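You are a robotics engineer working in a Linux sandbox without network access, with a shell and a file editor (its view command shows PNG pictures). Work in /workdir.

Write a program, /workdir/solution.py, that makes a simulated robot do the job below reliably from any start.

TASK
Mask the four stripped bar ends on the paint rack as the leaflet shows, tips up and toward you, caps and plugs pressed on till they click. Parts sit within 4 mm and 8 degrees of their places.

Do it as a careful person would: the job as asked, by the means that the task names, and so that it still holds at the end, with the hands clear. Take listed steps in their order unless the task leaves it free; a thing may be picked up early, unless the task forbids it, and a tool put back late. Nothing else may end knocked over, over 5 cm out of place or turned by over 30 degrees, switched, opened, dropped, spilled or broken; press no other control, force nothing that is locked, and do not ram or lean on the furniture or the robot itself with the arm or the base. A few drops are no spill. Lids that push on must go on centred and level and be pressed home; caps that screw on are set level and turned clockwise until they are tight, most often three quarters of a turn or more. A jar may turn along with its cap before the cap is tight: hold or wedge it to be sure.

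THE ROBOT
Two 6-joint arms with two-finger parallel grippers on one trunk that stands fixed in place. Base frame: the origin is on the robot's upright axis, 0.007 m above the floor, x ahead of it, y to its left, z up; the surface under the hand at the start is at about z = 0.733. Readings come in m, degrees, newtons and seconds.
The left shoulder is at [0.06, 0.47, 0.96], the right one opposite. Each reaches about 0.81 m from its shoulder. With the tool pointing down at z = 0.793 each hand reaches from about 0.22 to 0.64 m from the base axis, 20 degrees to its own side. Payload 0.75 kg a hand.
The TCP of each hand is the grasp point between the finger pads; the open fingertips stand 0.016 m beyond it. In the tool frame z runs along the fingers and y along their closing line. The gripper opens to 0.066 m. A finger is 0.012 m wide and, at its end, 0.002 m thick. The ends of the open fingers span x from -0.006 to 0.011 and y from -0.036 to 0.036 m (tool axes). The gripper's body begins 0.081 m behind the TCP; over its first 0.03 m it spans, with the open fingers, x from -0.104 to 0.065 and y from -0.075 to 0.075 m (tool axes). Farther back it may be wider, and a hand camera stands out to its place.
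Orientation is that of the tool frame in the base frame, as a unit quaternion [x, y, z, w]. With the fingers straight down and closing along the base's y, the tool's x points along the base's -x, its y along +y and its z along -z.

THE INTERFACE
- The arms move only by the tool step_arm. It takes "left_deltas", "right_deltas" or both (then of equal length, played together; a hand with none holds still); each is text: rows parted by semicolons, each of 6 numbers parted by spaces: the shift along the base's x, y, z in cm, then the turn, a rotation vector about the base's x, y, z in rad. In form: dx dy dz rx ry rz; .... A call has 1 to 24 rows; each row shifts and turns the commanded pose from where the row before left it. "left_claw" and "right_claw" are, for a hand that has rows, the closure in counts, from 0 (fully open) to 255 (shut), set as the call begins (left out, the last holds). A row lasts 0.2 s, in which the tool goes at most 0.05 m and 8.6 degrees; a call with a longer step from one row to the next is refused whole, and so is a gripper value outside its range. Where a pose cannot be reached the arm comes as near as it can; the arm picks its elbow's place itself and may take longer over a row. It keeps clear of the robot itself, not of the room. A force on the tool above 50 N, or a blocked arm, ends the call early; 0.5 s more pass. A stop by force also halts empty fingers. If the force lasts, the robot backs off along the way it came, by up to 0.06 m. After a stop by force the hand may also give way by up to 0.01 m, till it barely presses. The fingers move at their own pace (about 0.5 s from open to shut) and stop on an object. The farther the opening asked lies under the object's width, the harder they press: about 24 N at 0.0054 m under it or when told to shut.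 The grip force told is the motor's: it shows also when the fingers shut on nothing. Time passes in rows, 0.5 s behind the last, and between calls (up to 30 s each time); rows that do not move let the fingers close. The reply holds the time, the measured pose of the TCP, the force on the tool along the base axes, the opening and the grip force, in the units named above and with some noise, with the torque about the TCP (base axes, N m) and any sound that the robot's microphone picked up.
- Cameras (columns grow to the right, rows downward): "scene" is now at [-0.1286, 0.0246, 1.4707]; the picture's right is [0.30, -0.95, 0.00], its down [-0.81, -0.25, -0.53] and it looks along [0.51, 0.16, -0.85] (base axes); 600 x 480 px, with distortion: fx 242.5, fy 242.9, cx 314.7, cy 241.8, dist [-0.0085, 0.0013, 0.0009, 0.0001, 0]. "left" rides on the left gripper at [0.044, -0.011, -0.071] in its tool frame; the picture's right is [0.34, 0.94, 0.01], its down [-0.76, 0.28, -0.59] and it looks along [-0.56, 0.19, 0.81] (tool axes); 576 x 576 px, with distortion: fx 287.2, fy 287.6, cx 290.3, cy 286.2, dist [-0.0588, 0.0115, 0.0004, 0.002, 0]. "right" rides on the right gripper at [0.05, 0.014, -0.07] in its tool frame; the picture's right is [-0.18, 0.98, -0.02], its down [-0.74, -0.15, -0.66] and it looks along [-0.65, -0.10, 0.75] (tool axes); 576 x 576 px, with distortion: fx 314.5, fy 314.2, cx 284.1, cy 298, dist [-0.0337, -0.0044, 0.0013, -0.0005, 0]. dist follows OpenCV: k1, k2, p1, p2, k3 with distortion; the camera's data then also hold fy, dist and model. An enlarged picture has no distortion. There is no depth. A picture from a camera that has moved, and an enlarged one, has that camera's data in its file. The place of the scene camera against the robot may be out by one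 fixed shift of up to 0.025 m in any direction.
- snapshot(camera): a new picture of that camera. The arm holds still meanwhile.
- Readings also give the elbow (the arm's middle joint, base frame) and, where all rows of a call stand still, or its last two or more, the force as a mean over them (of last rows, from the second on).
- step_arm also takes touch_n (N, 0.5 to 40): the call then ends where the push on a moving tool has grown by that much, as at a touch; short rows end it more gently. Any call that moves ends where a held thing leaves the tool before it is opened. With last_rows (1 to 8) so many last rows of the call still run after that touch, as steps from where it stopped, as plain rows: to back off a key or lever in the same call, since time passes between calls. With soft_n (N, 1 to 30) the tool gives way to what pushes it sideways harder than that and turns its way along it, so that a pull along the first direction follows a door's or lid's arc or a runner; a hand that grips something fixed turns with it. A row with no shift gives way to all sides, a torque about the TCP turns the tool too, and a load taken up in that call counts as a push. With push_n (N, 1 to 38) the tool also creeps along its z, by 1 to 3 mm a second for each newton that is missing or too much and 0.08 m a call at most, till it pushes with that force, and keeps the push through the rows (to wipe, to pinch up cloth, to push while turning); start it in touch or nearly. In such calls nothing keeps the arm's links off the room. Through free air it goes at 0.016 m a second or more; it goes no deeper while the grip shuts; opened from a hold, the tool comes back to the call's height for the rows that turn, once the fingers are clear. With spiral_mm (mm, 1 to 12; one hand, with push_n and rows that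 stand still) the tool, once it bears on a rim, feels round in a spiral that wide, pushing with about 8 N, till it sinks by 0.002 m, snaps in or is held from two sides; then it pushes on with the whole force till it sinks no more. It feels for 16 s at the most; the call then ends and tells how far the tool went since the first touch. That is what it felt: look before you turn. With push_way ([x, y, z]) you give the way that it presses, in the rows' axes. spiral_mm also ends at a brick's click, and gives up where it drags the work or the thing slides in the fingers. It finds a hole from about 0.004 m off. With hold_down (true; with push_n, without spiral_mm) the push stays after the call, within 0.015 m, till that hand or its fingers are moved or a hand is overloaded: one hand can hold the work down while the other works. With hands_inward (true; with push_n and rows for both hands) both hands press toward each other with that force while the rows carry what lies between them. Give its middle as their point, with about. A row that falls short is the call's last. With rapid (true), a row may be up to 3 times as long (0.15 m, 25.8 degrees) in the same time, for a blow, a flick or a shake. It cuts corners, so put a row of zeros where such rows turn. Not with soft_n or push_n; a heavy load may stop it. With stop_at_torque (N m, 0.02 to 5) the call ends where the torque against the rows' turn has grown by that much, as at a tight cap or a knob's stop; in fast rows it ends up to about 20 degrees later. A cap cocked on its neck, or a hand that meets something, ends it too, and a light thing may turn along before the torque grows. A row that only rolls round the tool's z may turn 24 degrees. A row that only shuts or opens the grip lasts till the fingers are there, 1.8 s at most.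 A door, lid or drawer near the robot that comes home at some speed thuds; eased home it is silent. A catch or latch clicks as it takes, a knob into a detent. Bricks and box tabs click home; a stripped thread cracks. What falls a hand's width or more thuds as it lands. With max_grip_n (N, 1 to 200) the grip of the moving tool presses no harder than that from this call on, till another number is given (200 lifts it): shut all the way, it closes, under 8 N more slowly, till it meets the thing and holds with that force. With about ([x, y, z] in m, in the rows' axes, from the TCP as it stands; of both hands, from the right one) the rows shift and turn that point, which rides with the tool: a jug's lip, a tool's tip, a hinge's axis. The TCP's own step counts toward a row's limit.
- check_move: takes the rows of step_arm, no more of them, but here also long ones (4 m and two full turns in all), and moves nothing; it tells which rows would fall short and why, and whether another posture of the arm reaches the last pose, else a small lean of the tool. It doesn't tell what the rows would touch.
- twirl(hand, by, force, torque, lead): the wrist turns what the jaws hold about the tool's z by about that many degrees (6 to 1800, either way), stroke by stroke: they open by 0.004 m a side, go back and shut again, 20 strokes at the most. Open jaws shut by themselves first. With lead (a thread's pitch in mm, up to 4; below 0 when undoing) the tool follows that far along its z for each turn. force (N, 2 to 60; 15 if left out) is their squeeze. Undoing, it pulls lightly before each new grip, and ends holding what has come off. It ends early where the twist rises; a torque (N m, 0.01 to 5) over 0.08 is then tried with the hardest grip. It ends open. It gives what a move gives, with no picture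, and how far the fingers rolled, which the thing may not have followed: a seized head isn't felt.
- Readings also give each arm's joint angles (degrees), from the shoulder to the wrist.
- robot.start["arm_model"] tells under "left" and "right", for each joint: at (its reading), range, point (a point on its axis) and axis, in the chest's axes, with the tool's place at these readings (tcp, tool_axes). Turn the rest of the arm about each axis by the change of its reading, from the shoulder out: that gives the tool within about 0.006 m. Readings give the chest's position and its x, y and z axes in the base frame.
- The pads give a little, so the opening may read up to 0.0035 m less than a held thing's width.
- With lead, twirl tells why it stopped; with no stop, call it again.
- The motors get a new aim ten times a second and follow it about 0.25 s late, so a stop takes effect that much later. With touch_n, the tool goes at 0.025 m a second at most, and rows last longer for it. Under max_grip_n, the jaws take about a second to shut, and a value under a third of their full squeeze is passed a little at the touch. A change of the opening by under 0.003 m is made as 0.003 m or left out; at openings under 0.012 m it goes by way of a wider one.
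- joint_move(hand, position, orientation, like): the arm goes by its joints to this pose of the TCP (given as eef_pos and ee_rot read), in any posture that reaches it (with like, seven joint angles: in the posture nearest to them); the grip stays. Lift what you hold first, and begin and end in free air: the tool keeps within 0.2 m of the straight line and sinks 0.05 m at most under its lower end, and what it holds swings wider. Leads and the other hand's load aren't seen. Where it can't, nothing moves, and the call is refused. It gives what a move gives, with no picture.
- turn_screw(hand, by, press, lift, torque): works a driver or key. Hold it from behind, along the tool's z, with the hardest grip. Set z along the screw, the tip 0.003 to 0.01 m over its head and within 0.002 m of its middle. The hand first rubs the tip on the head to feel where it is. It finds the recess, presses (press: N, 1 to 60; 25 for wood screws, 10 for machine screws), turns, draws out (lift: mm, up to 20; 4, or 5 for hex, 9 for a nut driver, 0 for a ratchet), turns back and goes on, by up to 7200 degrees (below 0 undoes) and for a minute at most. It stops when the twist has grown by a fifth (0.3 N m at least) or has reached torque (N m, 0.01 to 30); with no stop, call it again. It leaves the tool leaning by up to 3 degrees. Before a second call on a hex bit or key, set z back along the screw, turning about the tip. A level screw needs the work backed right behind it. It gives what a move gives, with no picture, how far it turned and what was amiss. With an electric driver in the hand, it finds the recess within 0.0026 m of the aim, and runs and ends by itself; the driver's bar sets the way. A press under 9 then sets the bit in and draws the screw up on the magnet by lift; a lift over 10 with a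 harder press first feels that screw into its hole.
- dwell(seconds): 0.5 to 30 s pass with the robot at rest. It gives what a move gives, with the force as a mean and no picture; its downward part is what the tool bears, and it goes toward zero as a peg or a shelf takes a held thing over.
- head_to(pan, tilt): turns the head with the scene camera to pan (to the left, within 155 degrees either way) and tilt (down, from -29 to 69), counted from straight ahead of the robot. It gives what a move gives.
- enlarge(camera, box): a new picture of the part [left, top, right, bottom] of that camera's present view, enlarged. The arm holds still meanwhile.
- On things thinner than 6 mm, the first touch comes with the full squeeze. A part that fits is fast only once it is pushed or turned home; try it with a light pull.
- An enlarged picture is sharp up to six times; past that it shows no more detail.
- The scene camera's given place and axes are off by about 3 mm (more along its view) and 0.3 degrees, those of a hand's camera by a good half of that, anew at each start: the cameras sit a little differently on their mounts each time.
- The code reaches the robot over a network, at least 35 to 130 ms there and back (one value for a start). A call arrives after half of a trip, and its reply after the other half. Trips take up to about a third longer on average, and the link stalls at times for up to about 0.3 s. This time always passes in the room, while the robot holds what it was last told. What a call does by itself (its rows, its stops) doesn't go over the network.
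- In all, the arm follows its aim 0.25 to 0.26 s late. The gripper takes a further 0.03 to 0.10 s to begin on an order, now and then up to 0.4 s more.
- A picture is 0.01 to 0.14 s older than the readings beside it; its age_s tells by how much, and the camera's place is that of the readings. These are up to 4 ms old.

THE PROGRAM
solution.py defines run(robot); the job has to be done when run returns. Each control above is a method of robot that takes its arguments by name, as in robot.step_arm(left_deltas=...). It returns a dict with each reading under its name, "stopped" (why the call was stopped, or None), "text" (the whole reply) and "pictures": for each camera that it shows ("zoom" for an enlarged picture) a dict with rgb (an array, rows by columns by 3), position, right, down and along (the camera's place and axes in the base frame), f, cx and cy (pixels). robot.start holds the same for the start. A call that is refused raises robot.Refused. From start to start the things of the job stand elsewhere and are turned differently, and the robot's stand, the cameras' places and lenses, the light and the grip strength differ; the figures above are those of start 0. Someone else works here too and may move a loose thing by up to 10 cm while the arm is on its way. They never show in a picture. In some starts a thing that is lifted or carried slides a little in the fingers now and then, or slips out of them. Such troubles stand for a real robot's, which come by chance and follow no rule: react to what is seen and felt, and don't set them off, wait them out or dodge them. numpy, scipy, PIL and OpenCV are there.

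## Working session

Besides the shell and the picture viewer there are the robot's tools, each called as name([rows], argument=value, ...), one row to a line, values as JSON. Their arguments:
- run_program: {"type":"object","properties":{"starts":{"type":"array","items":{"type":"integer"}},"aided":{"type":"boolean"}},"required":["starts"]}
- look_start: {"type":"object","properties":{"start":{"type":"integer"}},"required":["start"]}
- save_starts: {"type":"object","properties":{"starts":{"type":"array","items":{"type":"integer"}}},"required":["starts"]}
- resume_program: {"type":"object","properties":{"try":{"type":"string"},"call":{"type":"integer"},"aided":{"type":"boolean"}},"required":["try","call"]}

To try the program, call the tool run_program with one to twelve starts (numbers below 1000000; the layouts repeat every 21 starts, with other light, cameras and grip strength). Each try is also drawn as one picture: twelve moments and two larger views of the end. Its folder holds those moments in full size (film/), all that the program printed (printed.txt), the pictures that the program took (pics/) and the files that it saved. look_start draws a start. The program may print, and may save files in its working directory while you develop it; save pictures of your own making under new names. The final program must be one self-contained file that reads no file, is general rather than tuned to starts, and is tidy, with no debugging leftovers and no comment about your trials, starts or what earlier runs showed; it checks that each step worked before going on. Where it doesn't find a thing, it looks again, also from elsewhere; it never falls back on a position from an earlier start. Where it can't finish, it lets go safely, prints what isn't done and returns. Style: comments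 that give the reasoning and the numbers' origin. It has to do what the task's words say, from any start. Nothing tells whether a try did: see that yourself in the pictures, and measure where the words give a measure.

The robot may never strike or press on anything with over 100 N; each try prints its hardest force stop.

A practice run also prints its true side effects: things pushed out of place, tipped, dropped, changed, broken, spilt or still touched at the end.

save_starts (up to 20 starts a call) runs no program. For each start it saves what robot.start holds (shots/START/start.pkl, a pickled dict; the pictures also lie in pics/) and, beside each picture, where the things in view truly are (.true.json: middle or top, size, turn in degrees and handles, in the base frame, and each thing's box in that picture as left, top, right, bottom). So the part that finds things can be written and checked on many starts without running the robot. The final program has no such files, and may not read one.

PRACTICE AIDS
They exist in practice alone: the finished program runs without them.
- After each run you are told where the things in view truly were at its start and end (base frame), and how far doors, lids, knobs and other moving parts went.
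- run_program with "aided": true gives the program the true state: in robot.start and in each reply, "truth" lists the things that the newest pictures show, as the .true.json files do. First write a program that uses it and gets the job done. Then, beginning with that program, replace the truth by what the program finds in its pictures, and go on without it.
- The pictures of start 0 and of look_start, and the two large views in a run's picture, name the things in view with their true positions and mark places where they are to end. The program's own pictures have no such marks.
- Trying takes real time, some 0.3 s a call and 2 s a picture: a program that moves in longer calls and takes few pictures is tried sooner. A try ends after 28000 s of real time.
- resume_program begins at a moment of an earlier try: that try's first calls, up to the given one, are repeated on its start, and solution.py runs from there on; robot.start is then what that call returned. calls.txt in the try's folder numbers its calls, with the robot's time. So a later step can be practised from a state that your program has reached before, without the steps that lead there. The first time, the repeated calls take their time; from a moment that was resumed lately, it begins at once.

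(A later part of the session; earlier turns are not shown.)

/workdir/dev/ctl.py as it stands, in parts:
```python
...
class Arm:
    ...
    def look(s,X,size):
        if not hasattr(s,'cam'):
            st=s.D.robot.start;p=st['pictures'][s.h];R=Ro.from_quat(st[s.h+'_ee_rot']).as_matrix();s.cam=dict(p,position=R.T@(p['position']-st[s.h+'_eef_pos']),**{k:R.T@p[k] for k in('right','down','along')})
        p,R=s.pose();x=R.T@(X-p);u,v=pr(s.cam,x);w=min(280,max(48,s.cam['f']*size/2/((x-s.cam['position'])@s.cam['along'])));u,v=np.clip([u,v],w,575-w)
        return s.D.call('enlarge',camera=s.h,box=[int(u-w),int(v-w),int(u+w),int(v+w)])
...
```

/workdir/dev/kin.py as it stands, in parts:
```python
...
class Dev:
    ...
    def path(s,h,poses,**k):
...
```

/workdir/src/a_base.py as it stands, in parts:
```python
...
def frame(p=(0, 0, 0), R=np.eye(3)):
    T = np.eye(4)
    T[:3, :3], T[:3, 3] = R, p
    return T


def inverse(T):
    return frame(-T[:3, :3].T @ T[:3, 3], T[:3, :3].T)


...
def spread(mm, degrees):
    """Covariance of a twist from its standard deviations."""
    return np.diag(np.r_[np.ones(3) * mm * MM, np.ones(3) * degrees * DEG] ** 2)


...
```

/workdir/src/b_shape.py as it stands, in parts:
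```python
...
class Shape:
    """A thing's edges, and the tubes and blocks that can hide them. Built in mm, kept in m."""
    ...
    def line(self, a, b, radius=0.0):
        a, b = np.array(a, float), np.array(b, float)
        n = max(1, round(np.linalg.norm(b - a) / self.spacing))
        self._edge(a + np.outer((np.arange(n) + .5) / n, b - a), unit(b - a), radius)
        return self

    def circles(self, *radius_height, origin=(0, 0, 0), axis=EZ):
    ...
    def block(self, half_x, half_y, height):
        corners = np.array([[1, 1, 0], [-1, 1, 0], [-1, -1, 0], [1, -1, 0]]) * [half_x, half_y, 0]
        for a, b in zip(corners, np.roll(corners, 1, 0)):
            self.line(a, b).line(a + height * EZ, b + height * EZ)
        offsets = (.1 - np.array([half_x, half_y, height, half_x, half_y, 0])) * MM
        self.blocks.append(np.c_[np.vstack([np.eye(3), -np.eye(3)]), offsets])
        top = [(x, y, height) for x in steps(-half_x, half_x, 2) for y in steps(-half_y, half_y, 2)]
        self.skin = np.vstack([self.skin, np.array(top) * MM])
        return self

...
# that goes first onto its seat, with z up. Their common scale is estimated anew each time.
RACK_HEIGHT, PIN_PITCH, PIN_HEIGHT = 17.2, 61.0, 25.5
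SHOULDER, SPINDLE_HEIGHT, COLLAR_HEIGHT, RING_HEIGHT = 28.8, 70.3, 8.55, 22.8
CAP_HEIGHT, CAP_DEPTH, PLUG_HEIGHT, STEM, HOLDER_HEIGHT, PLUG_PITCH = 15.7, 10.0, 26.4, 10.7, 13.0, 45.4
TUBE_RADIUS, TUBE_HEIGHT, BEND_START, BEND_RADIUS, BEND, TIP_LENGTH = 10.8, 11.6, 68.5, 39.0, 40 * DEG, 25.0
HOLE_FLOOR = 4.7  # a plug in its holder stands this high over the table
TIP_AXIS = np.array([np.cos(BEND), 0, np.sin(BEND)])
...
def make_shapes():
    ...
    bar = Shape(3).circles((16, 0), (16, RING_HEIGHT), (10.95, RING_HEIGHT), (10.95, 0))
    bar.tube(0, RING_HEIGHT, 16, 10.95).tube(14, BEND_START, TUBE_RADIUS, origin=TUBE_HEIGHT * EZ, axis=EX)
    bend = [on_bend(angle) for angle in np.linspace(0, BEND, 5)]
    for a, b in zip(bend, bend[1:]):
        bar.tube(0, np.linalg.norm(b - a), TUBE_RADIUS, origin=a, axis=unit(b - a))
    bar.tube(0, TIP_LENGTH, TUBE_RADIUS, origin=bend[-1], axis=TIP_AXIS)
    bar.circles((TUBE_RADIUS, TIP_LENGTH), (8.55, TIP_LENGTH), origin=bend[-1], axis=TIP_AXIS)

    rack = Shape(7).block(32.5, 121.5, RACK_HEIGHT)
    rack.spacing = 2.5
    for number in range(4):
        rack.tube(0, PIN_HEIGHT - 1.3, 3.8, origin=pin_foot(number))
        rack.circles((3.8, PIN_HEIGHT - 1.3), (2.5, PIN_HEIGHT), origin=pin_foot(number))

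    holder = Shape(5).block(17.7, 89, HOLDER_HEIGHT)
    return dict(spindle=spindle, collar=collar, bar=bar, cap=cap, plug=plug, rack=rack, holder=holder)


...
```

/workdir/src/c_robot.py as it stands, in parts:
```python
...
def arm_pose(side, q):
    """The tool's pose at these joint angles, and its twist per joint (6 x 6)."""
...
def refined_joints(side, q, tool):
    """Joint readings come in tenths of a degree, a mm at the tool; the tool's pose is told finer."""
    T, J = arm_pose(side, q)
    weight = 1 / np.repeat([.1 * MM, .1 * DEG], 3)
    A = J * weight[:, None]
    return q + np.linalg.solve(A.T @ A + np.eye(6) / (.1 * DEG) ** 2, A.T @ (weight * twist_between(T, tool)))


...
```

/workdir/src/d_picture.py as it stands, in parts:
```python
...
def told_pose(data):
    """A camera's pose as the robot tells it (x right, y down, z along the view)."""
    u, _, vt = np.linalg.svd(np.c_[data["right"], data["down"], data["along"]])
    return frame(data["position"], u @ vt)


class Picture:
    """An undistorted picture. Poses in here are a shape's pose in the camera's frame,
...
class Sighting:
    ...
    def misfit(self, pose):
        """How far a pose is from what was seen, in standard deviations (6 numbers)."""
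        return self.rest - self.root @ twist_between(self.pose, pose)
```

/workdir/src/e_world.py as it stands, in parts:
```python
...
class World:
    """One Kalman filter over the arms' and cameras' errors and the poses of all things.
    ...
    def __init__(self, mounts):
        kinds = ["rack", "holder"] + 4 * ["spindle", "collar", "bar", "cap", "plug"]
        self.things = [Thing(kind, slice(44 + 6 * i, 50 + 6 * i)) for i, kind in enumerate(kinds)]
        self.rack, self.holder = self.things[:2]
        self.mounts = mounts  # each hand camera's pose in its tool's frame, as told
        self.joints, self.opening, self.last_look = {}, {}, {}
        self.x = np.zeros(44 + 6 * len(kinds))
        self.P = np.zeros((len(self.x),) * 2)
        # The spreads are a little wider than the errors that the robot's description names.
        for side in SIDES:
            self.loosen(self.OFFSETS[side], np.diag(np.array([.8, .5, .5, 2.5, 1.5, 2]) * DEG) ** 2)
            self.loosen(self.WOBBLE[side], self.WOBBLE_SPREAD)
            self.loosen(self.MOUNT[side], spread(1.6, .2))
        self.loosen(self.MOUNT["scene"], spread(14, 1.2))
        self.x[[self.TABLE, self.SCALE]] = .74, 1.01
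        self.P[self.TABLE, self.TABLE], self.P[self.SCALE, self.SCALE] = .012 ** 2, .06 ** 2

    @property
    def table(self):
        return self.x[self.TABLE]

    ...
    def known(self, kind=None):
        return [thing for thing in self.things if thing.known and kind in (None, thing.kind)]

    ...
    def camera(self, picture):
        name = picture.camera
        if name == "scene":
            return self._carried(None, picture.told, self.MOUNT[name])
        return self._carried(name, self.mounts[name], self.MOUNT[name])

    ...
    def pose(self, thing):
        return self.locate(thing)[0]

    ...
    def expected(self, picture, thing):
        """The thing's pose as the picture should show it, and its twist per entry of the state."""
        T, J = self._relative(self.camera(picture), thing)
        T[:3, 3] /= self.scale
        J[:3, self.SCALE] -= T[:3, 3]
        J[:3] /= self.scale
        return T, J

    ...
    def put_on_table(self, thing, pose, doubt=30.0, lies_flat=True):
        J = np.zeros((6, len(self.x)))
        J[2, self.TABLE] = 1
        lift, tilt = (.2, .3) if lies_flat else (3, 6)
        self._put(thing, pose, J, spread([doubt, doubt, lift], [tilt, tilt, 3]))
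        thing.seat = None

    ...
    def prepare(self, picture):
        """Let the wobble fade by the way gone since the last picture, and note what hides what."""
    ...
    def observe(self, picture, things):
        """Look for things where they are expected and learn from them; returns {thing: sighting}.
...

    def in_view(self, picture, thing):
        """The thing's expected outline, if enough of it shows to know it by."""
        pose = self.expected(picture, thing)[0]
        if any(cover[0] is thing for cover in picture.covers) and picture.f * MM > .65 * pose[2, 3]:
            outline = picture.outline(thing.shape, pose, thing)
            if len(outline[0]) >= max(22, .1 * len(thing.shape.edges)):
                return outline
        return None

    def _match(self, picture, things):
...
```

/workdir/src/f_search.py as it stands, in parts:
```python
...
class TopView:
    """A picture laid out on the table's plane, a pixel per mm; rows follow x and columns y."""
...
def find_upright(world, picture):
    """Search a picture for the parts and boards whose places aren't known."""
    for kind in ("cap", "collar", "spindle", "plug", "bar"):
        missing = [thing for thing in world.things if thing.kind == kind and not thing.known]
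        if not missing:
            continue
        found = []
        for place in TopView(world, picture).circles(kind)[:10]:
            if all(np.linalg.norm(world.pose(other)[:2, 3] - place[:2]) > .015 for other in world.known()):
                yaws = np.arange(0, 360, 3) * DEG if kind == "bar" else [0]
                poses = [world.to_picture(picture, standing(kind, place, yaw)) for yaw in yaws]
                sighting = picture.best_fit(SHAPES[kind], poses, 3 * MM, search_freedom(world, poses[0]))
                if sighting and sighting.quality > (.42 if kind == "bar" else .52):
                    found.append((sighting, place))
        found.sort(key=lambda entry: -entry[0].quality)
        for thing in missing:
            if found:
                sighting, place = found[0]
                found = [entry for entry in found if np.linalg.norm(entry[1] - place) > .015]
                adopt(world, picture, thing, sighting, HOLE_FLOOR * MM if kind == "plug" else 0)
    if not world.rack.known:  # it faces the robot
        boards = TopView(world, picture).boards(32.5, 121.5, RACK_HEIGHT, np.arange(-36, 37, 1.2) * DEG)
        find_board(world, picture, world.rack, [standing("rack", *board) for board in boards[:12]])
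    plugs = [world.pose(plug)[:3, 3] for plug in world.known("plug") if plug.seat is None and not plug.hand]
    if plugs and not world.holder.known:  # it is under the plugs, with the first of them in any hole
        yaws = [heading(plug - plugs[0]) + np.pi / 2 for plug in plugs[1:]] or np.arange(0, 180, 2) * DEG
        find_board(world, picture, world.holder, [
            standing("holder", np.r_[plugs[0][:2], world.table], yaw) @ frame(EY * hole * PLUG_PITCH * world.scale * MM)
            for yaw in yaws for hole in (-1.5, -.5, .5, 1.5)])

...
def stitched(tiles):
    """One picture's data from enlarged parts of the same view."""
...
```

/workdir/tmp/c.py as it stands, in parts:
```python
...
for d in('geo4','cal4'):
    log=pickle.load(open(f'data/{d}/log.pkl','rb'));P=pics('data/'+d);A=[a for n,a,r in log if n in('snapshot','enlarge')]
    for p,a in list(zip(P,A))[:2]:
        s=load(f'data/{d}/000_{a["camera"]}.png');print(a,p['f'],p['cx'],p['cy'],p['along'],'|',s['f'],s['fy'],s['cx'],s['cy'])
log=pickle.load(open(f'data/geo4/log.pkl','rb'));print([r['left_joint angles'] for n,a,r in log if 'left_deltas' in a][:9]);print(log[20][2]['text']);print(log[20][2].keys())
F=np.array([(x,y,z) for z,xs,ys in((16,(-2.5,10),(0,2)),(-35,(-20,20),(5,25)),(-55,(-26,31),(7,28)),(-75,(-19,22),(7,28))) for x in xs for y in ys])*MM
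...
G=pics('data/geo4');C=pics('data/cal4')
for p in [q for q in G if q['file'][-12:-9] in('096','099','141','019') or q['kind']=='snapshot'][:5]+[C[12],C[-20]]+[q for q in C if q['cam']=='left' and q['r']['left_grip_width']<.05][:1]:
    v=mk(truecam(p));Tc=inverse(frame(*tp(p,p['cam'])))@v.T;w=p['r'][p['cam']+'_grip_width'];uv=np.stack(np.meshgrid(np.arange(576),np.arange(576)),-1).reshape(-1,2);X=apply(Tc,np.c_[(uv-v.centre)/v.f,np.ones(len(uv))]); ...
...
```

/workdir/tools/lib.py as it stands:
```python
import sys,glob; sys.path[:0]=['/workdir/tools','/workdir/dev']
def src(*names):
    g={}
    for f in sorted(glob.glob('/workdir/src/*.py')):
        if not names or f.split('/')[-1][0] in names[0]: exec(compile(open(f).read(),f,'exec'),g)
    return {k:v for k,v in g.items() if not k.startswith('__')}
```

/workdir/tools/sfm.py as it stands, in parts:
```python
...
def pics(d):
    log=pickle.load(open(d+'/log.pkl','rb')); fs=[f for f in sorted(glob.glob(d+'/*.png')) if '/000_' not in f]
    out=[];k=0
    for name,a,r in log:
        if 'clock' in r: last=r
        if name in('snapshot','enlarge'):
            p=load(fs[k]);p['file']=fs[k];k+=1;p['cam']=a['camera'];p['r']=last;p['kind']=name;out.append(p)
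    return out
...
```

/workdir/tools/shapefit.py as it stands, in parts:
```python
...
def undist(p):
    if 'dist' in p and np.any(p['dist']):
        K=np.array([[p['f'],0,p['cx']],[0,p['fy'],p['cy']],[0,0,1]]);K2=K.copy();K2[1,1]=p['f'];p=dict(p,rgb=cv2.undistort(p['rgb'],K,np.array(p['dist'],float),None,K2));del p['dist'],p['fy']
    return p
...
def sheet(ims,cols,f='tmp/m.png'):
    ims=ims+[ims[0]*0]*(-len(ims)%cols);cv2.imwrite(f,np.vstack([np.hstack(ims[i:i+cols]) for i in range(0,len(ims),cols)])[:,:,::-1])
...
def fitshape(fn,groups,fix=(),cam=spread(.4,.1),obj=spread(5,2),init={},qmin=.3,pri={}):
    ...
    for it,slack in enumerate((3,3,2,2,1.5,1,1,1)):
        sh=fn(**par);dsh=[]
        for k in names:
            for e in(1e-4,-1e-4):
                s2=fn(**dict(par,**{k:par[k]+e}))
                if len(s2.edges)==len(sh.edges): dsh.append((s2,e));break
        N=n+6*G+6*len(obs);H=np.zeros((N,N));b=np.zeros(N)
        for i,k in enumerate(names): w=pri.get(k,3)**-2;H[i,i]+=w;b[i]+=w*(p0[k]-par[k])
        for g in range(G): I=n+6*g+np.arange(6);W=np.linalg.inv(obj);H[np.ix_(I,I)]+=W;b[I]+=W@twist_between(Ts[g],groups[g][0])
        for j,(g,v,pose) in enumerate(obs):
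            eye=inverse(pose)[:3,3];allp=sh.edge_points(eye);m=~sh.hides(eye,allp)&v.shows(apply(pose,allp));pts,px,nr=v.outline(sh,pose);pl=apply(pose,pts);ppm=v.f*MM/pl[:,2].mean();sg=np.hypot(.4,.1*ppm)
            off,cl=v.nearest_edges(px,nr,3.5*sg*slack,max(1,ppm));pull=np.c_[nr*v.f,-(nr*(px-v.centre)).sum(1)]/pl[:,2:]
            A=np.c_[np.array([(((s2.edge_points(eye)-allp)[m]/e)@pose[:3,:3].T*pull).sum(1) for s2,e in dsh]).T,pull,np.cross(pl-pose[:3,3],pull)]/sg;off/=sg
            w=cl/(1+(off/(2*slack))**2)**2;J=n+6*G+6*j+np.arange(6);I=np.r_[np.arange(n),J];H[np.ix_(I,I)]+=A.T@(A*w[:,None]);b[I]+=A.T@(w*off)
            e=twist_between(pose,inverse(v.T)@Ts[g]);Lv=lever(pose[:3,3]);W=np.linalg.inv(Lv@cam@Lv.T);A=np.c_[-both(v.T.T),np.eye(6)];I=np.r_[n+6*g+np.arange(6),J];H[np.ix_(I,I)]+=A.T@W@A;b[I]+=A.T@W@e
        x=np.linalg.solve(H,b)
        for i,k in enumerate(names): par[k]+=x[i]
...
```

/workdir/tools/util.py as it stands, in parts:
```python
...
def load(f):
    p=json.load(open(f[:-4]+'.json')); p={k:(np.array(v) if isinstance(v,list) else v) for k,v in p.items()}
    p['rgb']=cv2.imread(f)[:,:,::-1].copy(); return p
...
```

View /workdir/tmp/m.png

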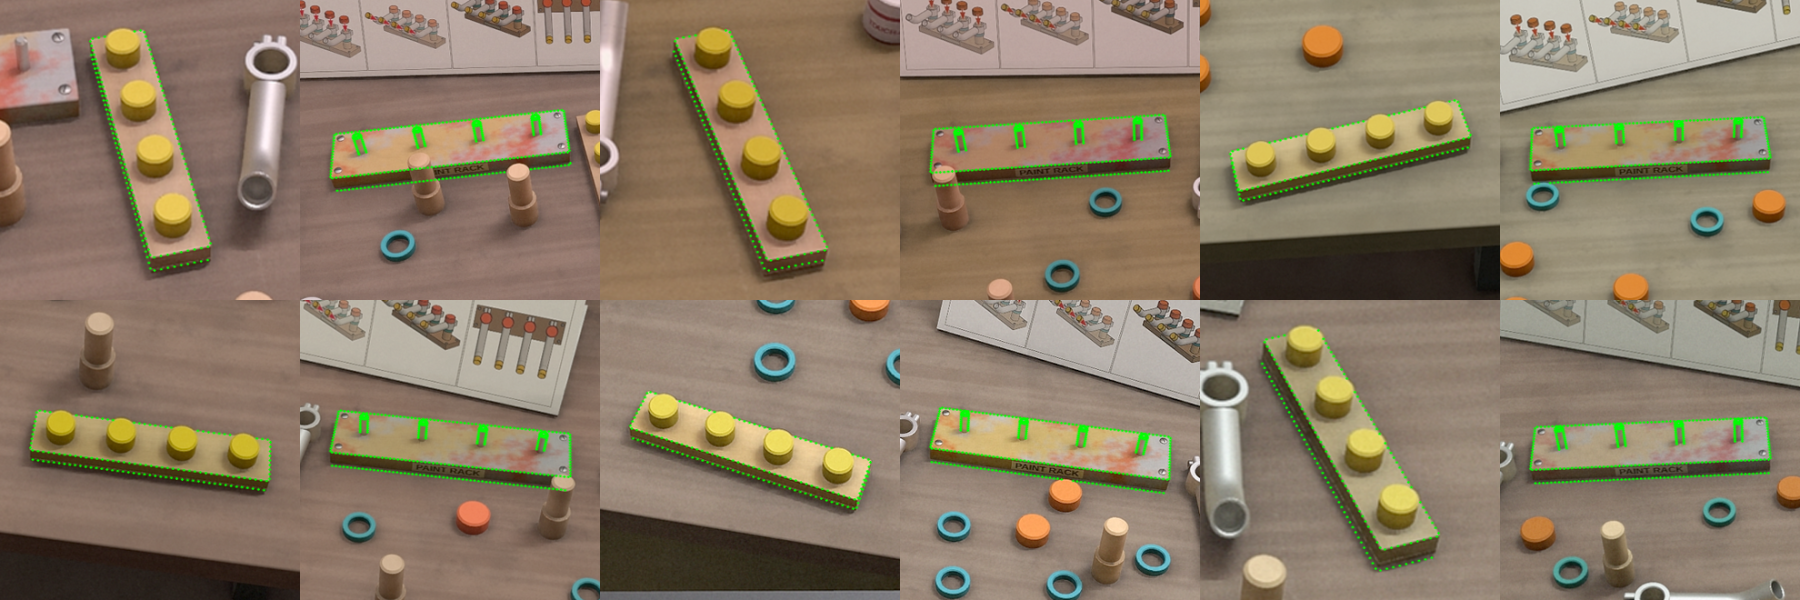

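```bash
cd /workdir; python - <<'E'
s=open('/workdir/src/b_shape.py').read()
s=s.replace("10.7, 13.0, 45.4","10.7, 14.8, 45.1").replace("block(17.7, 89,","block(17.6, 88.2,").replace("17.2, 61.0, 25.5","19.5, 60.8, 25.0").replace("block(32.5, 121.5","block(31.35, 121.55")
open('/workdir/src/b_shape.py','w').write(s)
E
sed -i 's/boards(32.5, 121.5/boards(31.35, 121.55/' src/f_search.py
cat > tmp/s3.py <<'E'
import sys;sys.path.insert(0,'tools')
from shapefit import *
globals().update(src('abcdef'))
p=Picture('scene',stitched([load(f) for f in sorted(glob.glob(f'data/survey4/*zoom.png'))]));W=World({})
ab=W.absorb
def absorb(pic,ss):
    r=ab(pic,ss)
    for t,s in ss.items():
        if t.kind=='spindle': print(t.kind,len(r),s.quality,s.misfit(W.expected(p,t)[0]).round(1),W.pose(t)[:3,3],W.x[36:44].round(3))
    return r
W.absorb=absorb;find_upright(W,p)
print(np.round(TopView(W,p).circles('spindle')[:10],3))
E
export OMP_NUM_THREADS=1; python tmp/s3.py
```

```text
spindle 1 0.8290861294608269 [-0.  -0.  -0.2  0.4  0.4 -0. ] [ 0.45507681 -0.17565911  0.74190554] [-2.000e-03  1.000e-03 -3.000e-03 -7.000e-03 -1.100e-02  1.000e-03
  7.420e-01  1.013e+00]
spindle 1 0.801246567254366 [ 0.  -0.  -0.5  0.8  0.3 -0. ] [0.42717043 0.18434443 0.74161354] [-2.000e-03  1.000e-03 -2.000e-03 -7.000e-03 -1.000e-02  1.000e-03
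  7.420e-01  1.013e+00]
[[ 0.502 -0.357  0.74 ]
 [ 0.521 -0.27   0.74 ]
 [ 0.582  0.02   0.74 ]
 [ 0.454 -0.176  0.74 ]
 [ 0.388 -0.122  0.74 ]
 [ 0.455 -0.029  0.74 ]
 [ 0.418 -0.204  0.74 ]
 [ 0.592  0.108  0.74 ]
 [ 0.392 -0.026  0.74 ]
 [ 0.426  0.184  0.74 ]]
```

```bash
cd /workdir; python - <<'E'
s=open('/workdir/src/f_search.py').read()
s=s.replace("circles(kind)[:10]:",'circles(kind)[:12 if kind == "bar" else 50]:')
open('/workdir/src/f_search.py','w').write(s)
s=open('/workdir/src/e_world.py').read()
s=s.replace('''        self.P = np.zeros((len(self.x),) * 2)
        # The spreads''','''        self.x[[self.TABLE, self.SCALE]] = .74, 1.01
        self._doubt_all()

    def _doubt_all(self):
        self.P = np.zeros((len(self.x),) * 2)
        # The spreads''').replace('''1.2))
        self.x[[self.TABLE, self.SCALE]] = .74, 1.01
''','''1.2))
''')
s=s.replace('''    def in_view(self''','''    def reconsider(self, records):
        """Start afresh from the present estimate with (picture, joints, opening) records.

        The first pictures were judged while the estimate was degrees off and things that
        hide each other were still unknown; this takes out what that left behind.
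        """
        now, fits = (self.joints, self.opening), []
        for picture, self.joints, self.opening in records:
            self.prepare(picture)
            fits.append(self._match(picture, self.known()))
        self._doubt_all()
        for thing in self.known():
            self.put_on_table(thing, self.pose(thing), lies_flat=thing.kind != "plug")
        for (picture, self.joints, self.opening), sightings in zip(records, fits):
            self.prepare(picture)
            self.absorb(picture, sightings)
        self.joints, self.opening = now

    def in_view(self''')
open('/workdir/src/e_world.py','w').write(s)
E
cat > tmp/s4.py <<'E'
import sys;sys.path.insert(0,'tools')
from shapefit import *
globals().update(src('abcdef'))
import time,json
np.set_printoptions(suppress=True,linewidth=200)
half=float(sys.argv[1]);ims=[]
def holder(hx=17.6,hy=88.2,h=14.8): return Shape(4).block(hx,hy,h)
for st in(4,7):
    d=f'data/cal{st}';P=pics(d);r0=pickle.load(open(d+'/log.pkl','rb'))[0][2]
    for p in P: p['cx']-=half;p['cy']-=half
    rd=lambda r,h:refined_joints(h,np.radians(np.array(r[h+'_joint angles'])[[0,1,3,4,5,6]])*MIRROR[h],frame(r[h+'_eef_pos'],Ro.from_quat(r[h+'_ee_rot']).as_matrix()))
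    W=World({h:inverse(arm_pose(h,rd(r0,h))[0])@told_pose(load(f'{d}/000_{h}.png')) for h in SIDES})
    sp=Picture('scene',stitched([p for p in P if p['kind']=='enlarge'][:9]));find_upright(W,sp);print(len(W.known()));rec=[(sp,{},{})]
    tr=json.load(open(f'shots/{st}/pics/000_scene.true.json'))['things']
    def rep():
        e=[min((W.pose(t)[:2,3]-x['centre'][:2] for t in W.known(x['name'].split()[1])),key=np.linalg.norm) for x in tr if 'bar' not in x['name']];sd=np.sqrt(np.diag(W.P))
        print(' off',(W.x[:12]/DEG).round(2),'sd',(sd[:6]/DEG).round(2),'cam',(W.x[[24,25,26,30,31,32]]/MM).round(1),'z %.4f k %.4f'%(W.table,W.scale),'err',(np.mean(e,0)/MM).round(1),(np.std(e,0)/MM).round(1))
    def use(p):
        h=p['cam'];v=Picture(h,undist(p));W.joints=dict(W.joints);W.joints[h]=refined_joints(h,rd(p['r'],h),v.told@inverse(W.mounts[h]));W.opening={h:p['r'][h+'_grip_width']};W.prepare(v)
        n=sum(W.in_view(v,t) is not None for t in W.known());seen=W.observe(v,W.known());rec.append((v,W.joints,W.opening));v.T=W.camera(v)[0];v.T[:3,3]/=W.scale;v.p=p
        for t,s in seen.items(): chi.setdefault(t.kind,[]).append(((s.misfit(W.expected(v,t)[0])**2).sum(),s.quality))
        wob.append(W.x[W.WOBBLE[h]].copy());return '%d/%d'%(len(seen),n)
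    H={h:[p for p in P if p['cam']==h and p['r'][h+'_grip_width']>.06] for h in SIDES};chi={};wob=[];t0=time.time()
    print([use(p) for h in SIDES for p in H[h][3::8]],'%.1fs'%(time.time()-t0));rep();W.reconsider(rec);rep()
    chi={};wob=[];print(*[use(p) for h in SIDES for p in H[h][::2]]);rep();print({k:(len(v),np.mean(v,0).round(2).tolist()) for k,v in chi.items()},'wob',(np.std(wob,0)/np.repeat([MM,DEG],3)).round(2),'plug z',[round((W.pose(t)[2,3]-W.table)/MM/W.scale,1).item() for t in W.known('plug')])
    if len(sys.argv)>2:
        V=[r[0] for r in rec[11:]];sc=lambda T:frame(T[:3,3]/W.scale,T[:3,:3]);print(W.table/W.scale)
        for v in V: v.covers=[c for c in v.covers if c[0] not in(W.holder,W.rack)]
        ims+=fitshape(rack,[(sc(W.pose(W.rack)),V)],init=dict(hx=31.35,hy=121.55,h=19.5,pitch=60.8,hp=25,rp=3.8),obj=spread([1,1,.05],[.02,.02,1]))[1];fitshape(holder,[(sc(W.pose(W.holder)),V)],obj=spread([1,1,.05],[.02,.02,1]))
if ims: sheet(ims,5)
E
export OMP_NUM_THREADS=1; python tmp/s4.py 0 1; python tmp/s4.py .5 | grep wob
```

```text
22
['15/14', '11/11', '11/11', '15/15', '16/16', '6/6', '11/13', '4/4', '13/12', '14/14'] 1.1s
 off [-0.57  0.13 -0.35  2.34  0.46 -1.57  0.42 -0.01 -0.11 -0.99 -0.55 -0.79] sd [0.09 0.16 0.2  0.11 0.14 0.26] cam [-1.   1.4 -0.5 -1.4 -0.  -0.5] z 0.7407 k 0.9990 err [2.4 0.9] [0.6 0.5]
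 off [-0.61  0.17 -0.4   2.34  0.48 -1.58  0.42 -0.01 -0.1  -1.   -0.5  -0.76] sd [0.09 0.16 0.2  0.11 0.14 0.26] cam [-0.9  1.4 -0.6 -1.4 -0.  -0.7] z 0.7408 k 0.9983 err [2.  0.8] [0.5 0.4]
2/2 5/5 7/7 6/6 8/8 2/2 3/3 16/16 4/4 15/15 2/3 7/7 8/7 18/18 15/15 13/13 15/15 18/18 18/18 16/16 16/16 14/14 10/10 8/8 10/10 10/10 7/7 5/5 11/11 6/6 10/10 14/14 10/10 17/17 8/8 9/9 9/10 15/15 15/15 16/16 13/13 11/11
 off [-0.69  0.04 -0.17  2.48  0.46 -1.77  0.51 -0.07 -0.06 -0.89 -0.46 -0.75] sd [0.04 0.08 0.1  0.05 0.07 0.21] cam [-0.8  1.2 -0.9 -1.9  0.1 -0.8] z 0.7410 k 0.9981 err [0.9 1.5] [0.7 0.4]
{'bar': (86, [4.52, 0.67]), 'spindle': (71, [2.57, 0.69]), 'holder': (27, [6.5, 0.83]), 'cap': (68, [2.47, 0.73]), 'rack': (27, [7.73, 0.7]), 'collar': (85, [1.77, 0.73]), 'plug': (78, [3.45, 0.65])} wob [0.19 0.22 0.21 0.05 0.05 0.04] plug z [4.6, 4.6, 4.7, 4.7]
0.7424578393058406
rack 33 hx=31.30(0.02) hy=121.31(0.05) h=20.11(0.03) pitch=60.40(0.03) rp=3.88(0.01) hp=25.98(0.04) c=1.51(0.02) x0=-0.24(0.03)
   [ 583.7 -142.1  740.5] [ 0.9 -0.1] -10.5
holder 27 hx=17.64(0.01) hy=88.37(0.06) h=12.84(0.06)
   [330.8 -17.3 742.7] [ 0.1 -0.1] 159.7
22
['9/7', '13/13', '16/16', '7/7', '12/12', '12/12', '8/8', '4/4', '17/17', '17/17'] 1.1s
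 off [ 0.77 -0.16  0.26 -1.97 -1.26  1.06  0.39  0.21 -0.42 -1.58 -0.37 -1.51] sd [0.09 0.16 0.2  0.12 0.14 0.26] cam [-1.4  1.   0.   0.7 -0.4 -0.4] z 0.7343 k 1.0143 err [ 4.6 -1.4] [0.3 0.2]
 off [ 0.78 -0.22  0.31 -1.95 -1.23  1.04  0.43  0.3  -0.54 -1.6  -0.33 -1.46] sd [0.09 0.16 0.2  0.12 0.14 0.26] cam [-1.3  0.9 -0.   0.8 -0.3 -0.7] z 0.7345 k 1.0145 err [ 4.4 -1. ] [0.2 0.3]
5/5 12/12 14/14 16/16 14/14 8/8 8/9 10/10 11/11 12/12 10/10 13/13 13/13 11/11 7/7 12/12 10/10 17/17 10/10 13/13 10/10 13/13 15/15 13/14 8/9 10/10 4/4 5/5 19/19 6/6 15/15 15/15 6/6 18/18 14/14 15/15 15/15 14/14 18/18 12/12 14/14 17/17
 off [ 0.75 -0.04  0.19 -2.09 -1.22  1.03  0.44  0.35 -0.47 -1.54 -0.36 -1.5 ] sd [0.04 0.07 0.09 0.05 0.07 0.21] cam [-1.   0.8 -0.8  0.9  0.1 -1.1] z 0.7341 k 1.0145 err [ 3.7 -1.2] [0.2 0.2]
{'plug': (77, [1.96, 0.75]), 'bar': (91, [4.48, 0.65]), 'holder': (24, [10.14, 0.77]), 'spindle': (88, [2.07, 0.74]), 'cap': (105, [1.79, 0.75]), 'rack': (33, [9.98, 0.69]), 'collar': (84, [2.38, 0.75])} wob [0.2  0.16 0.3  0.09 0.05 0.04] plug z [5.1, 4.9, 4.9, 5.0]
0.7235880176552985
rack 37 hx=31.23(0.02) hy=121.75(0.04) h=19.61(0.03) pitch=60.63(0.02) rp=3.91(0.01) hp=25.87(0.04) c=1.61(0.02) x0=-0.06(0.03)
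   [588.9 -18.4 721.3] [ 0.8 -0. ] -1.8
holder 29 hx=17.50(0.01) hy=88.10(0.07) h=16.26(0.05)
   [557.8 213.  723.8] [ 0.1 -0.3] 86.8
{'spindle': (71, [3.28, 0.69]), 'bar': (86, [4.87, 0.66]), 'holder': (27, [6.17, 0.83]), 'cap': (68, [2.52, 0.73]), 'rack': (27, [7.8, 0.7]), 'collar': (85, [1.77, 0.73]), 'plug': (78, [3.75, 0.65])} wob [0.17 0.22 0.18 0.04 0.05 0.04] plug z [4.6, 4.6, 4.7, 4.7]
{'plug': (77, [1.87, 0.75]), 'bar': (89, [4.86, 0.65]), 'holder': (24, [9.58, 0.77]), 'spindle': (89, [1.98, 0.74]), 'cap': (105, [1.64, 0.75]), 'rack': (33, [9.95, 0.69]), 'collar': (84, [2.18, 0.75])} wob [0.19 0.16 0.28 0.09 0.06 0.03] plug z [5.1, 4.9, 4.9, 5.0]
```

```bash
cd /workdir; python - <<'E'
s=open('/workdir/src/b_shape.py').read()
s=s.replace("self.line(a, b).line(a + height * EZ, b + height * EZ)","self.line(a + height * EZ, b + height * EZ)  # the bottom edges are lost in shadow")
s=s.replace("19.5, 60.8, 25.0","17.7, 60.6, 25.9").replace("10.7, 14.8, 45.1","10.7, 15.4, 45.1").replace("PIN_HEIGHT - 1.3, 3.8","PIN_HEIGHT - 1.5, 3.9").replace("(3.8, PIN_HEIGHT - 1.3), (2.5,","(3.9, PIN_HEIGHT - 1.5), (2.4,").replace("HOLE_FLOOR = 4.7","HOLE_FLOOR = 4.8")
open('/workdir/src/b_shape.py','w').write(s)
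s=open('/workdir/src/e_world.py').read()
a=s.index('    def reconsider');b=s.index('    def in_view')
s=s[:a]+s[b:]
s=s.replace('''        self._doubt_all()

    def _doubt_all(self):
''','')
open('/workdir/src/e_world.py','w').write(s)
s=open('/workdir/tmp/s4.py').read()
s=s.replace(";W.reconsider(rec);rep()","").replace("h=19.5,pitch=60.8,hp=25,rp=3.8","h=17.7,pitch=60.6,hp=25.9,rp=3.9,c=1.5").replace("spread([1,1,.05],[.02,.02,1])","spread([1,1,.005],[.002,.002,1])").replace("print(*[use(p) for h in SIDES for p in H[h][::2]])","[use(p) for h in SIDES for p in H[h]]")
open('/workdir/tmp/s4.py','w').write(s)
E
sed -i 's/W=np.linalg.inv(obj);H\[np.ix_(I,I)\]+=W;b\[I\]+=W@twist_between(Ts\[g\],groups\[g\]\[0\])/W=np.linalg.inv(obj);H[np.ix_(I,I)]+=W;b[I]+=W@twist_between(Ts[g],groups[g][0])/' tools/shapefit.py
export OMP_NUM_THREADS=1; python tmp/s4.py 0.5 1 | grep -v off
```

```text
22
['16/14', '11/11', '11/11', '15/15', '16/16', '6/6', '12/13', '4/4', '14/14', '14/14'] 1.2s
{'bar': (164, [4.95, 0.66]), 'spindle': (137, [2.39, 0.69]), 'collar': (186, [1.79, 0.73]), 'cap': (139, [2.28, 0.72]), 'rack': (56, [2.19, 0.78]), 'holder': (48, [0.91, 0.97]), 'plug': (163, [3.86, 0.65])} wob [0.22 0.24 0.22 0.06 0.04 0.04] plug z [4.7, 4.8, 4.8, 4.8]
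0.741755259149158
rack 59 hx=31.17(0.01) hy=121.98(0.05) h=16.02(0.12) pitch=60.71(0.02) rp=3.89(0.01) hp=26.30(0.03) c=1.54(0.01) x0=-0.19(0.02)
   [ 584.1 -142.5  741.1] [ 0.5 -0.1] -10.4
holder 47 hx=17.59(0.01) hy=88.11(0.05) h=14.43(0.17)
   [330.6 -17.4 741.4] [-0.1 -0. ] -20.3
22
['9/7', '13/13', '16/16', '7/7', '12/12', '12/12', '8/8', '4/4', '17/17', '17/17'] 1.3s
{'plug': (133, [1.98, 0.75]), 'bar': (181, [4.49, 0.64]), 'holder': (40, [1.01, 0.95]), 'spindle': (161, [2.02, 0.74]), 'cap': (201, [1.65, 0.75]), 'collar': (172, [2.22, 0.75]), 'rack': (64, [2.5, 0.77])} wob [0.18 0.17 0.31 0.08 0.05 0.03] plug z [5.0, 4.7, 4.8, 4.9]
0.7229257237110228
rack 66 hx=31.20(0.01) hy=122.25(0.04) h=16.44(0.11) pitch=60.78(0.02) rp=3.92(0.01) hp=26.23(0.03) c=1.61(0.01) x0=-0.14(0.02)
   [588.9 -18.6 721.9] [ 0.6 -0. ] -1.8
holder 48 hx=17.58(0.01) hy=88.32(0.06) h=14.62(0.17)
   [557.7 213.1 722.6] [ 0.1 -0.3] 86.8
```

```bash
cd /workdir; sed -i 's/17.7, 60.6, 25.9/15.4, 60.8, 26.25/; s/10.7, 15.4, 45.1/10.7, 14.0, 45.1/; s/block(31.35, 121.55/block(31.2, 122.2/' src/b_shape.py; sed -i 's/boards(31.35, 121.55/boards(31.2, 122.2/' src/f_search.py;  sed -i 's/hx=31.35,hy=121.55,h=17.7,pitch=60.6,hp=25.9/hx=31.2,hy=122.2,h=15.4,pitch=60.8,hp=26.25/' tmp/s4.py
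export OMP_NUM_THREADS=1; python tmp/s4.py 0.5 1 
```

```text
22
['16/14', '11/11', '11/11', '15/15', '16/16', '6/7', '12/13', '4/4', '14/13', '14/14'] 1.3s
 off [-0.62  0.16 -0.25  2.22  0.53 -1.61  0.45 -0.04 -0.01 -0.76 -0.46 -0.85] sd [0.09 0.16 0.2  0.11 0.14 0.26] cam [-0.8  1.1 -0.6 -1.5 -0.3 -0. ] z 0.7402 k 0.9978 err [0.6 1.4] [0.7 0.4]
 off [-0.68  0.08 -0.17  2.41  0.48 -1.72  0.5  -0.04 -0.06 -0.84 -0.44 -0.74] sd [0.03 0.05 0.06 0.04 0.05 0.2 ] cam [-0.8  1.1 -0.5 -1.7 -0.1 -0.4] z 0.7407 k 0.9974 err [0.6 1.5] [0.7 0.4]
{'bar': (165, [4.21, 0.66]), 'spindle': (137, [2.4, 0.69]), 'cap': (138, [2.29, 0.72]), 'collar': (186, [1.77, 0.73]), 'rack': (56, [1.39, 0.79]), 'holder': (48, [0.95, 0.97]), 'plug': (163, [3.63, 0.66])} wob [0.22 0.24 0.25 0.06 0.04 0.04] plug z [4.6, 4.7, 4.7, 4.7]
0.7425902894092303
rack 59 hx=31.09(0.01) hy=122.20(0.05) h=14.46(0.12) pitch=60.83(0.02) rp=3.89(0.01) hp=26.34(0.03) c=1.54(0.01) x0=-0.02(0.02)
   [ 585.1 -142.4  743.8] [ 0.1 -0. ] -10.4
holder 47 hx=17.64(0.01) hy=88.24(0.05) h=13.39(0.17)
   [330.9 -17.  743.5] [-0.1 -0. ] 159.7
22
['9/7', '12/12', '16/16', '7/7', '12/12', '12/12', '8/8', '4/4', '17/17', '17/17'] 1.2s
 off [ 0.75 -0.01  0.18 -2.05 -1.19  1.08  0.42  0.34 -0.48 -1.54 -0.31 -1.45] sd [0.09 0.16 0.2  0.12 0.14 0.26] cam [-1.1  0.6 -0.3  1.  -0.2 -0.3] z 0.7337 k 1.0151 err [ 3.9 -1.3] [0.2 0.2]
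 off [ 0.74  0.03  0.19 -2.18 -1.2   1.08  0.45  0.41 -0.47 -1.47 -0.31 -1.47] sd [0.03 0.05 0.06 0.04 0.05 0.2 ] cam [-0.9  0.5 -0.8  1.1 -0.1 -1. ] z 0.7336 k 1.0141 err [ 3.  -1.3] [0.2 0.2]
{'plug': (133, [1.85, 0.76]), 'bar': (181, [4.8, 0.64]), 'holder': (40, [1.04, 0.96]), 'spindle': (162, [2.07, 0.74]), 'cap': (201, [1.63, 0.75]), 'collar': (172, [2.16, 0.75]), 'rack': (64, [1.51, 0.78])} wob [0.17 0.16 0.25 0.06 0.05 0.03] plug z [4.8, 4.5, 4.5, 4.7]
0.7234615436700899
rack 66 hx=31.08(0.01) hy=122.29(0.04) h=14.43(0.11) pitch=60.82(0.02) rp=3.92(0.01) hp=26.25(0.03) c=1.61(0.01) x0=0.02(0.02)
   [589.3 -18.7 724.3] [0.2 0. ] -1.8
holder 47 hx=17.59(0.01) hy=88.35(0.06) h=13.06(0.17)
   [557.9 213.1 724.3] [ 0.2 -0.2] 86.8
```

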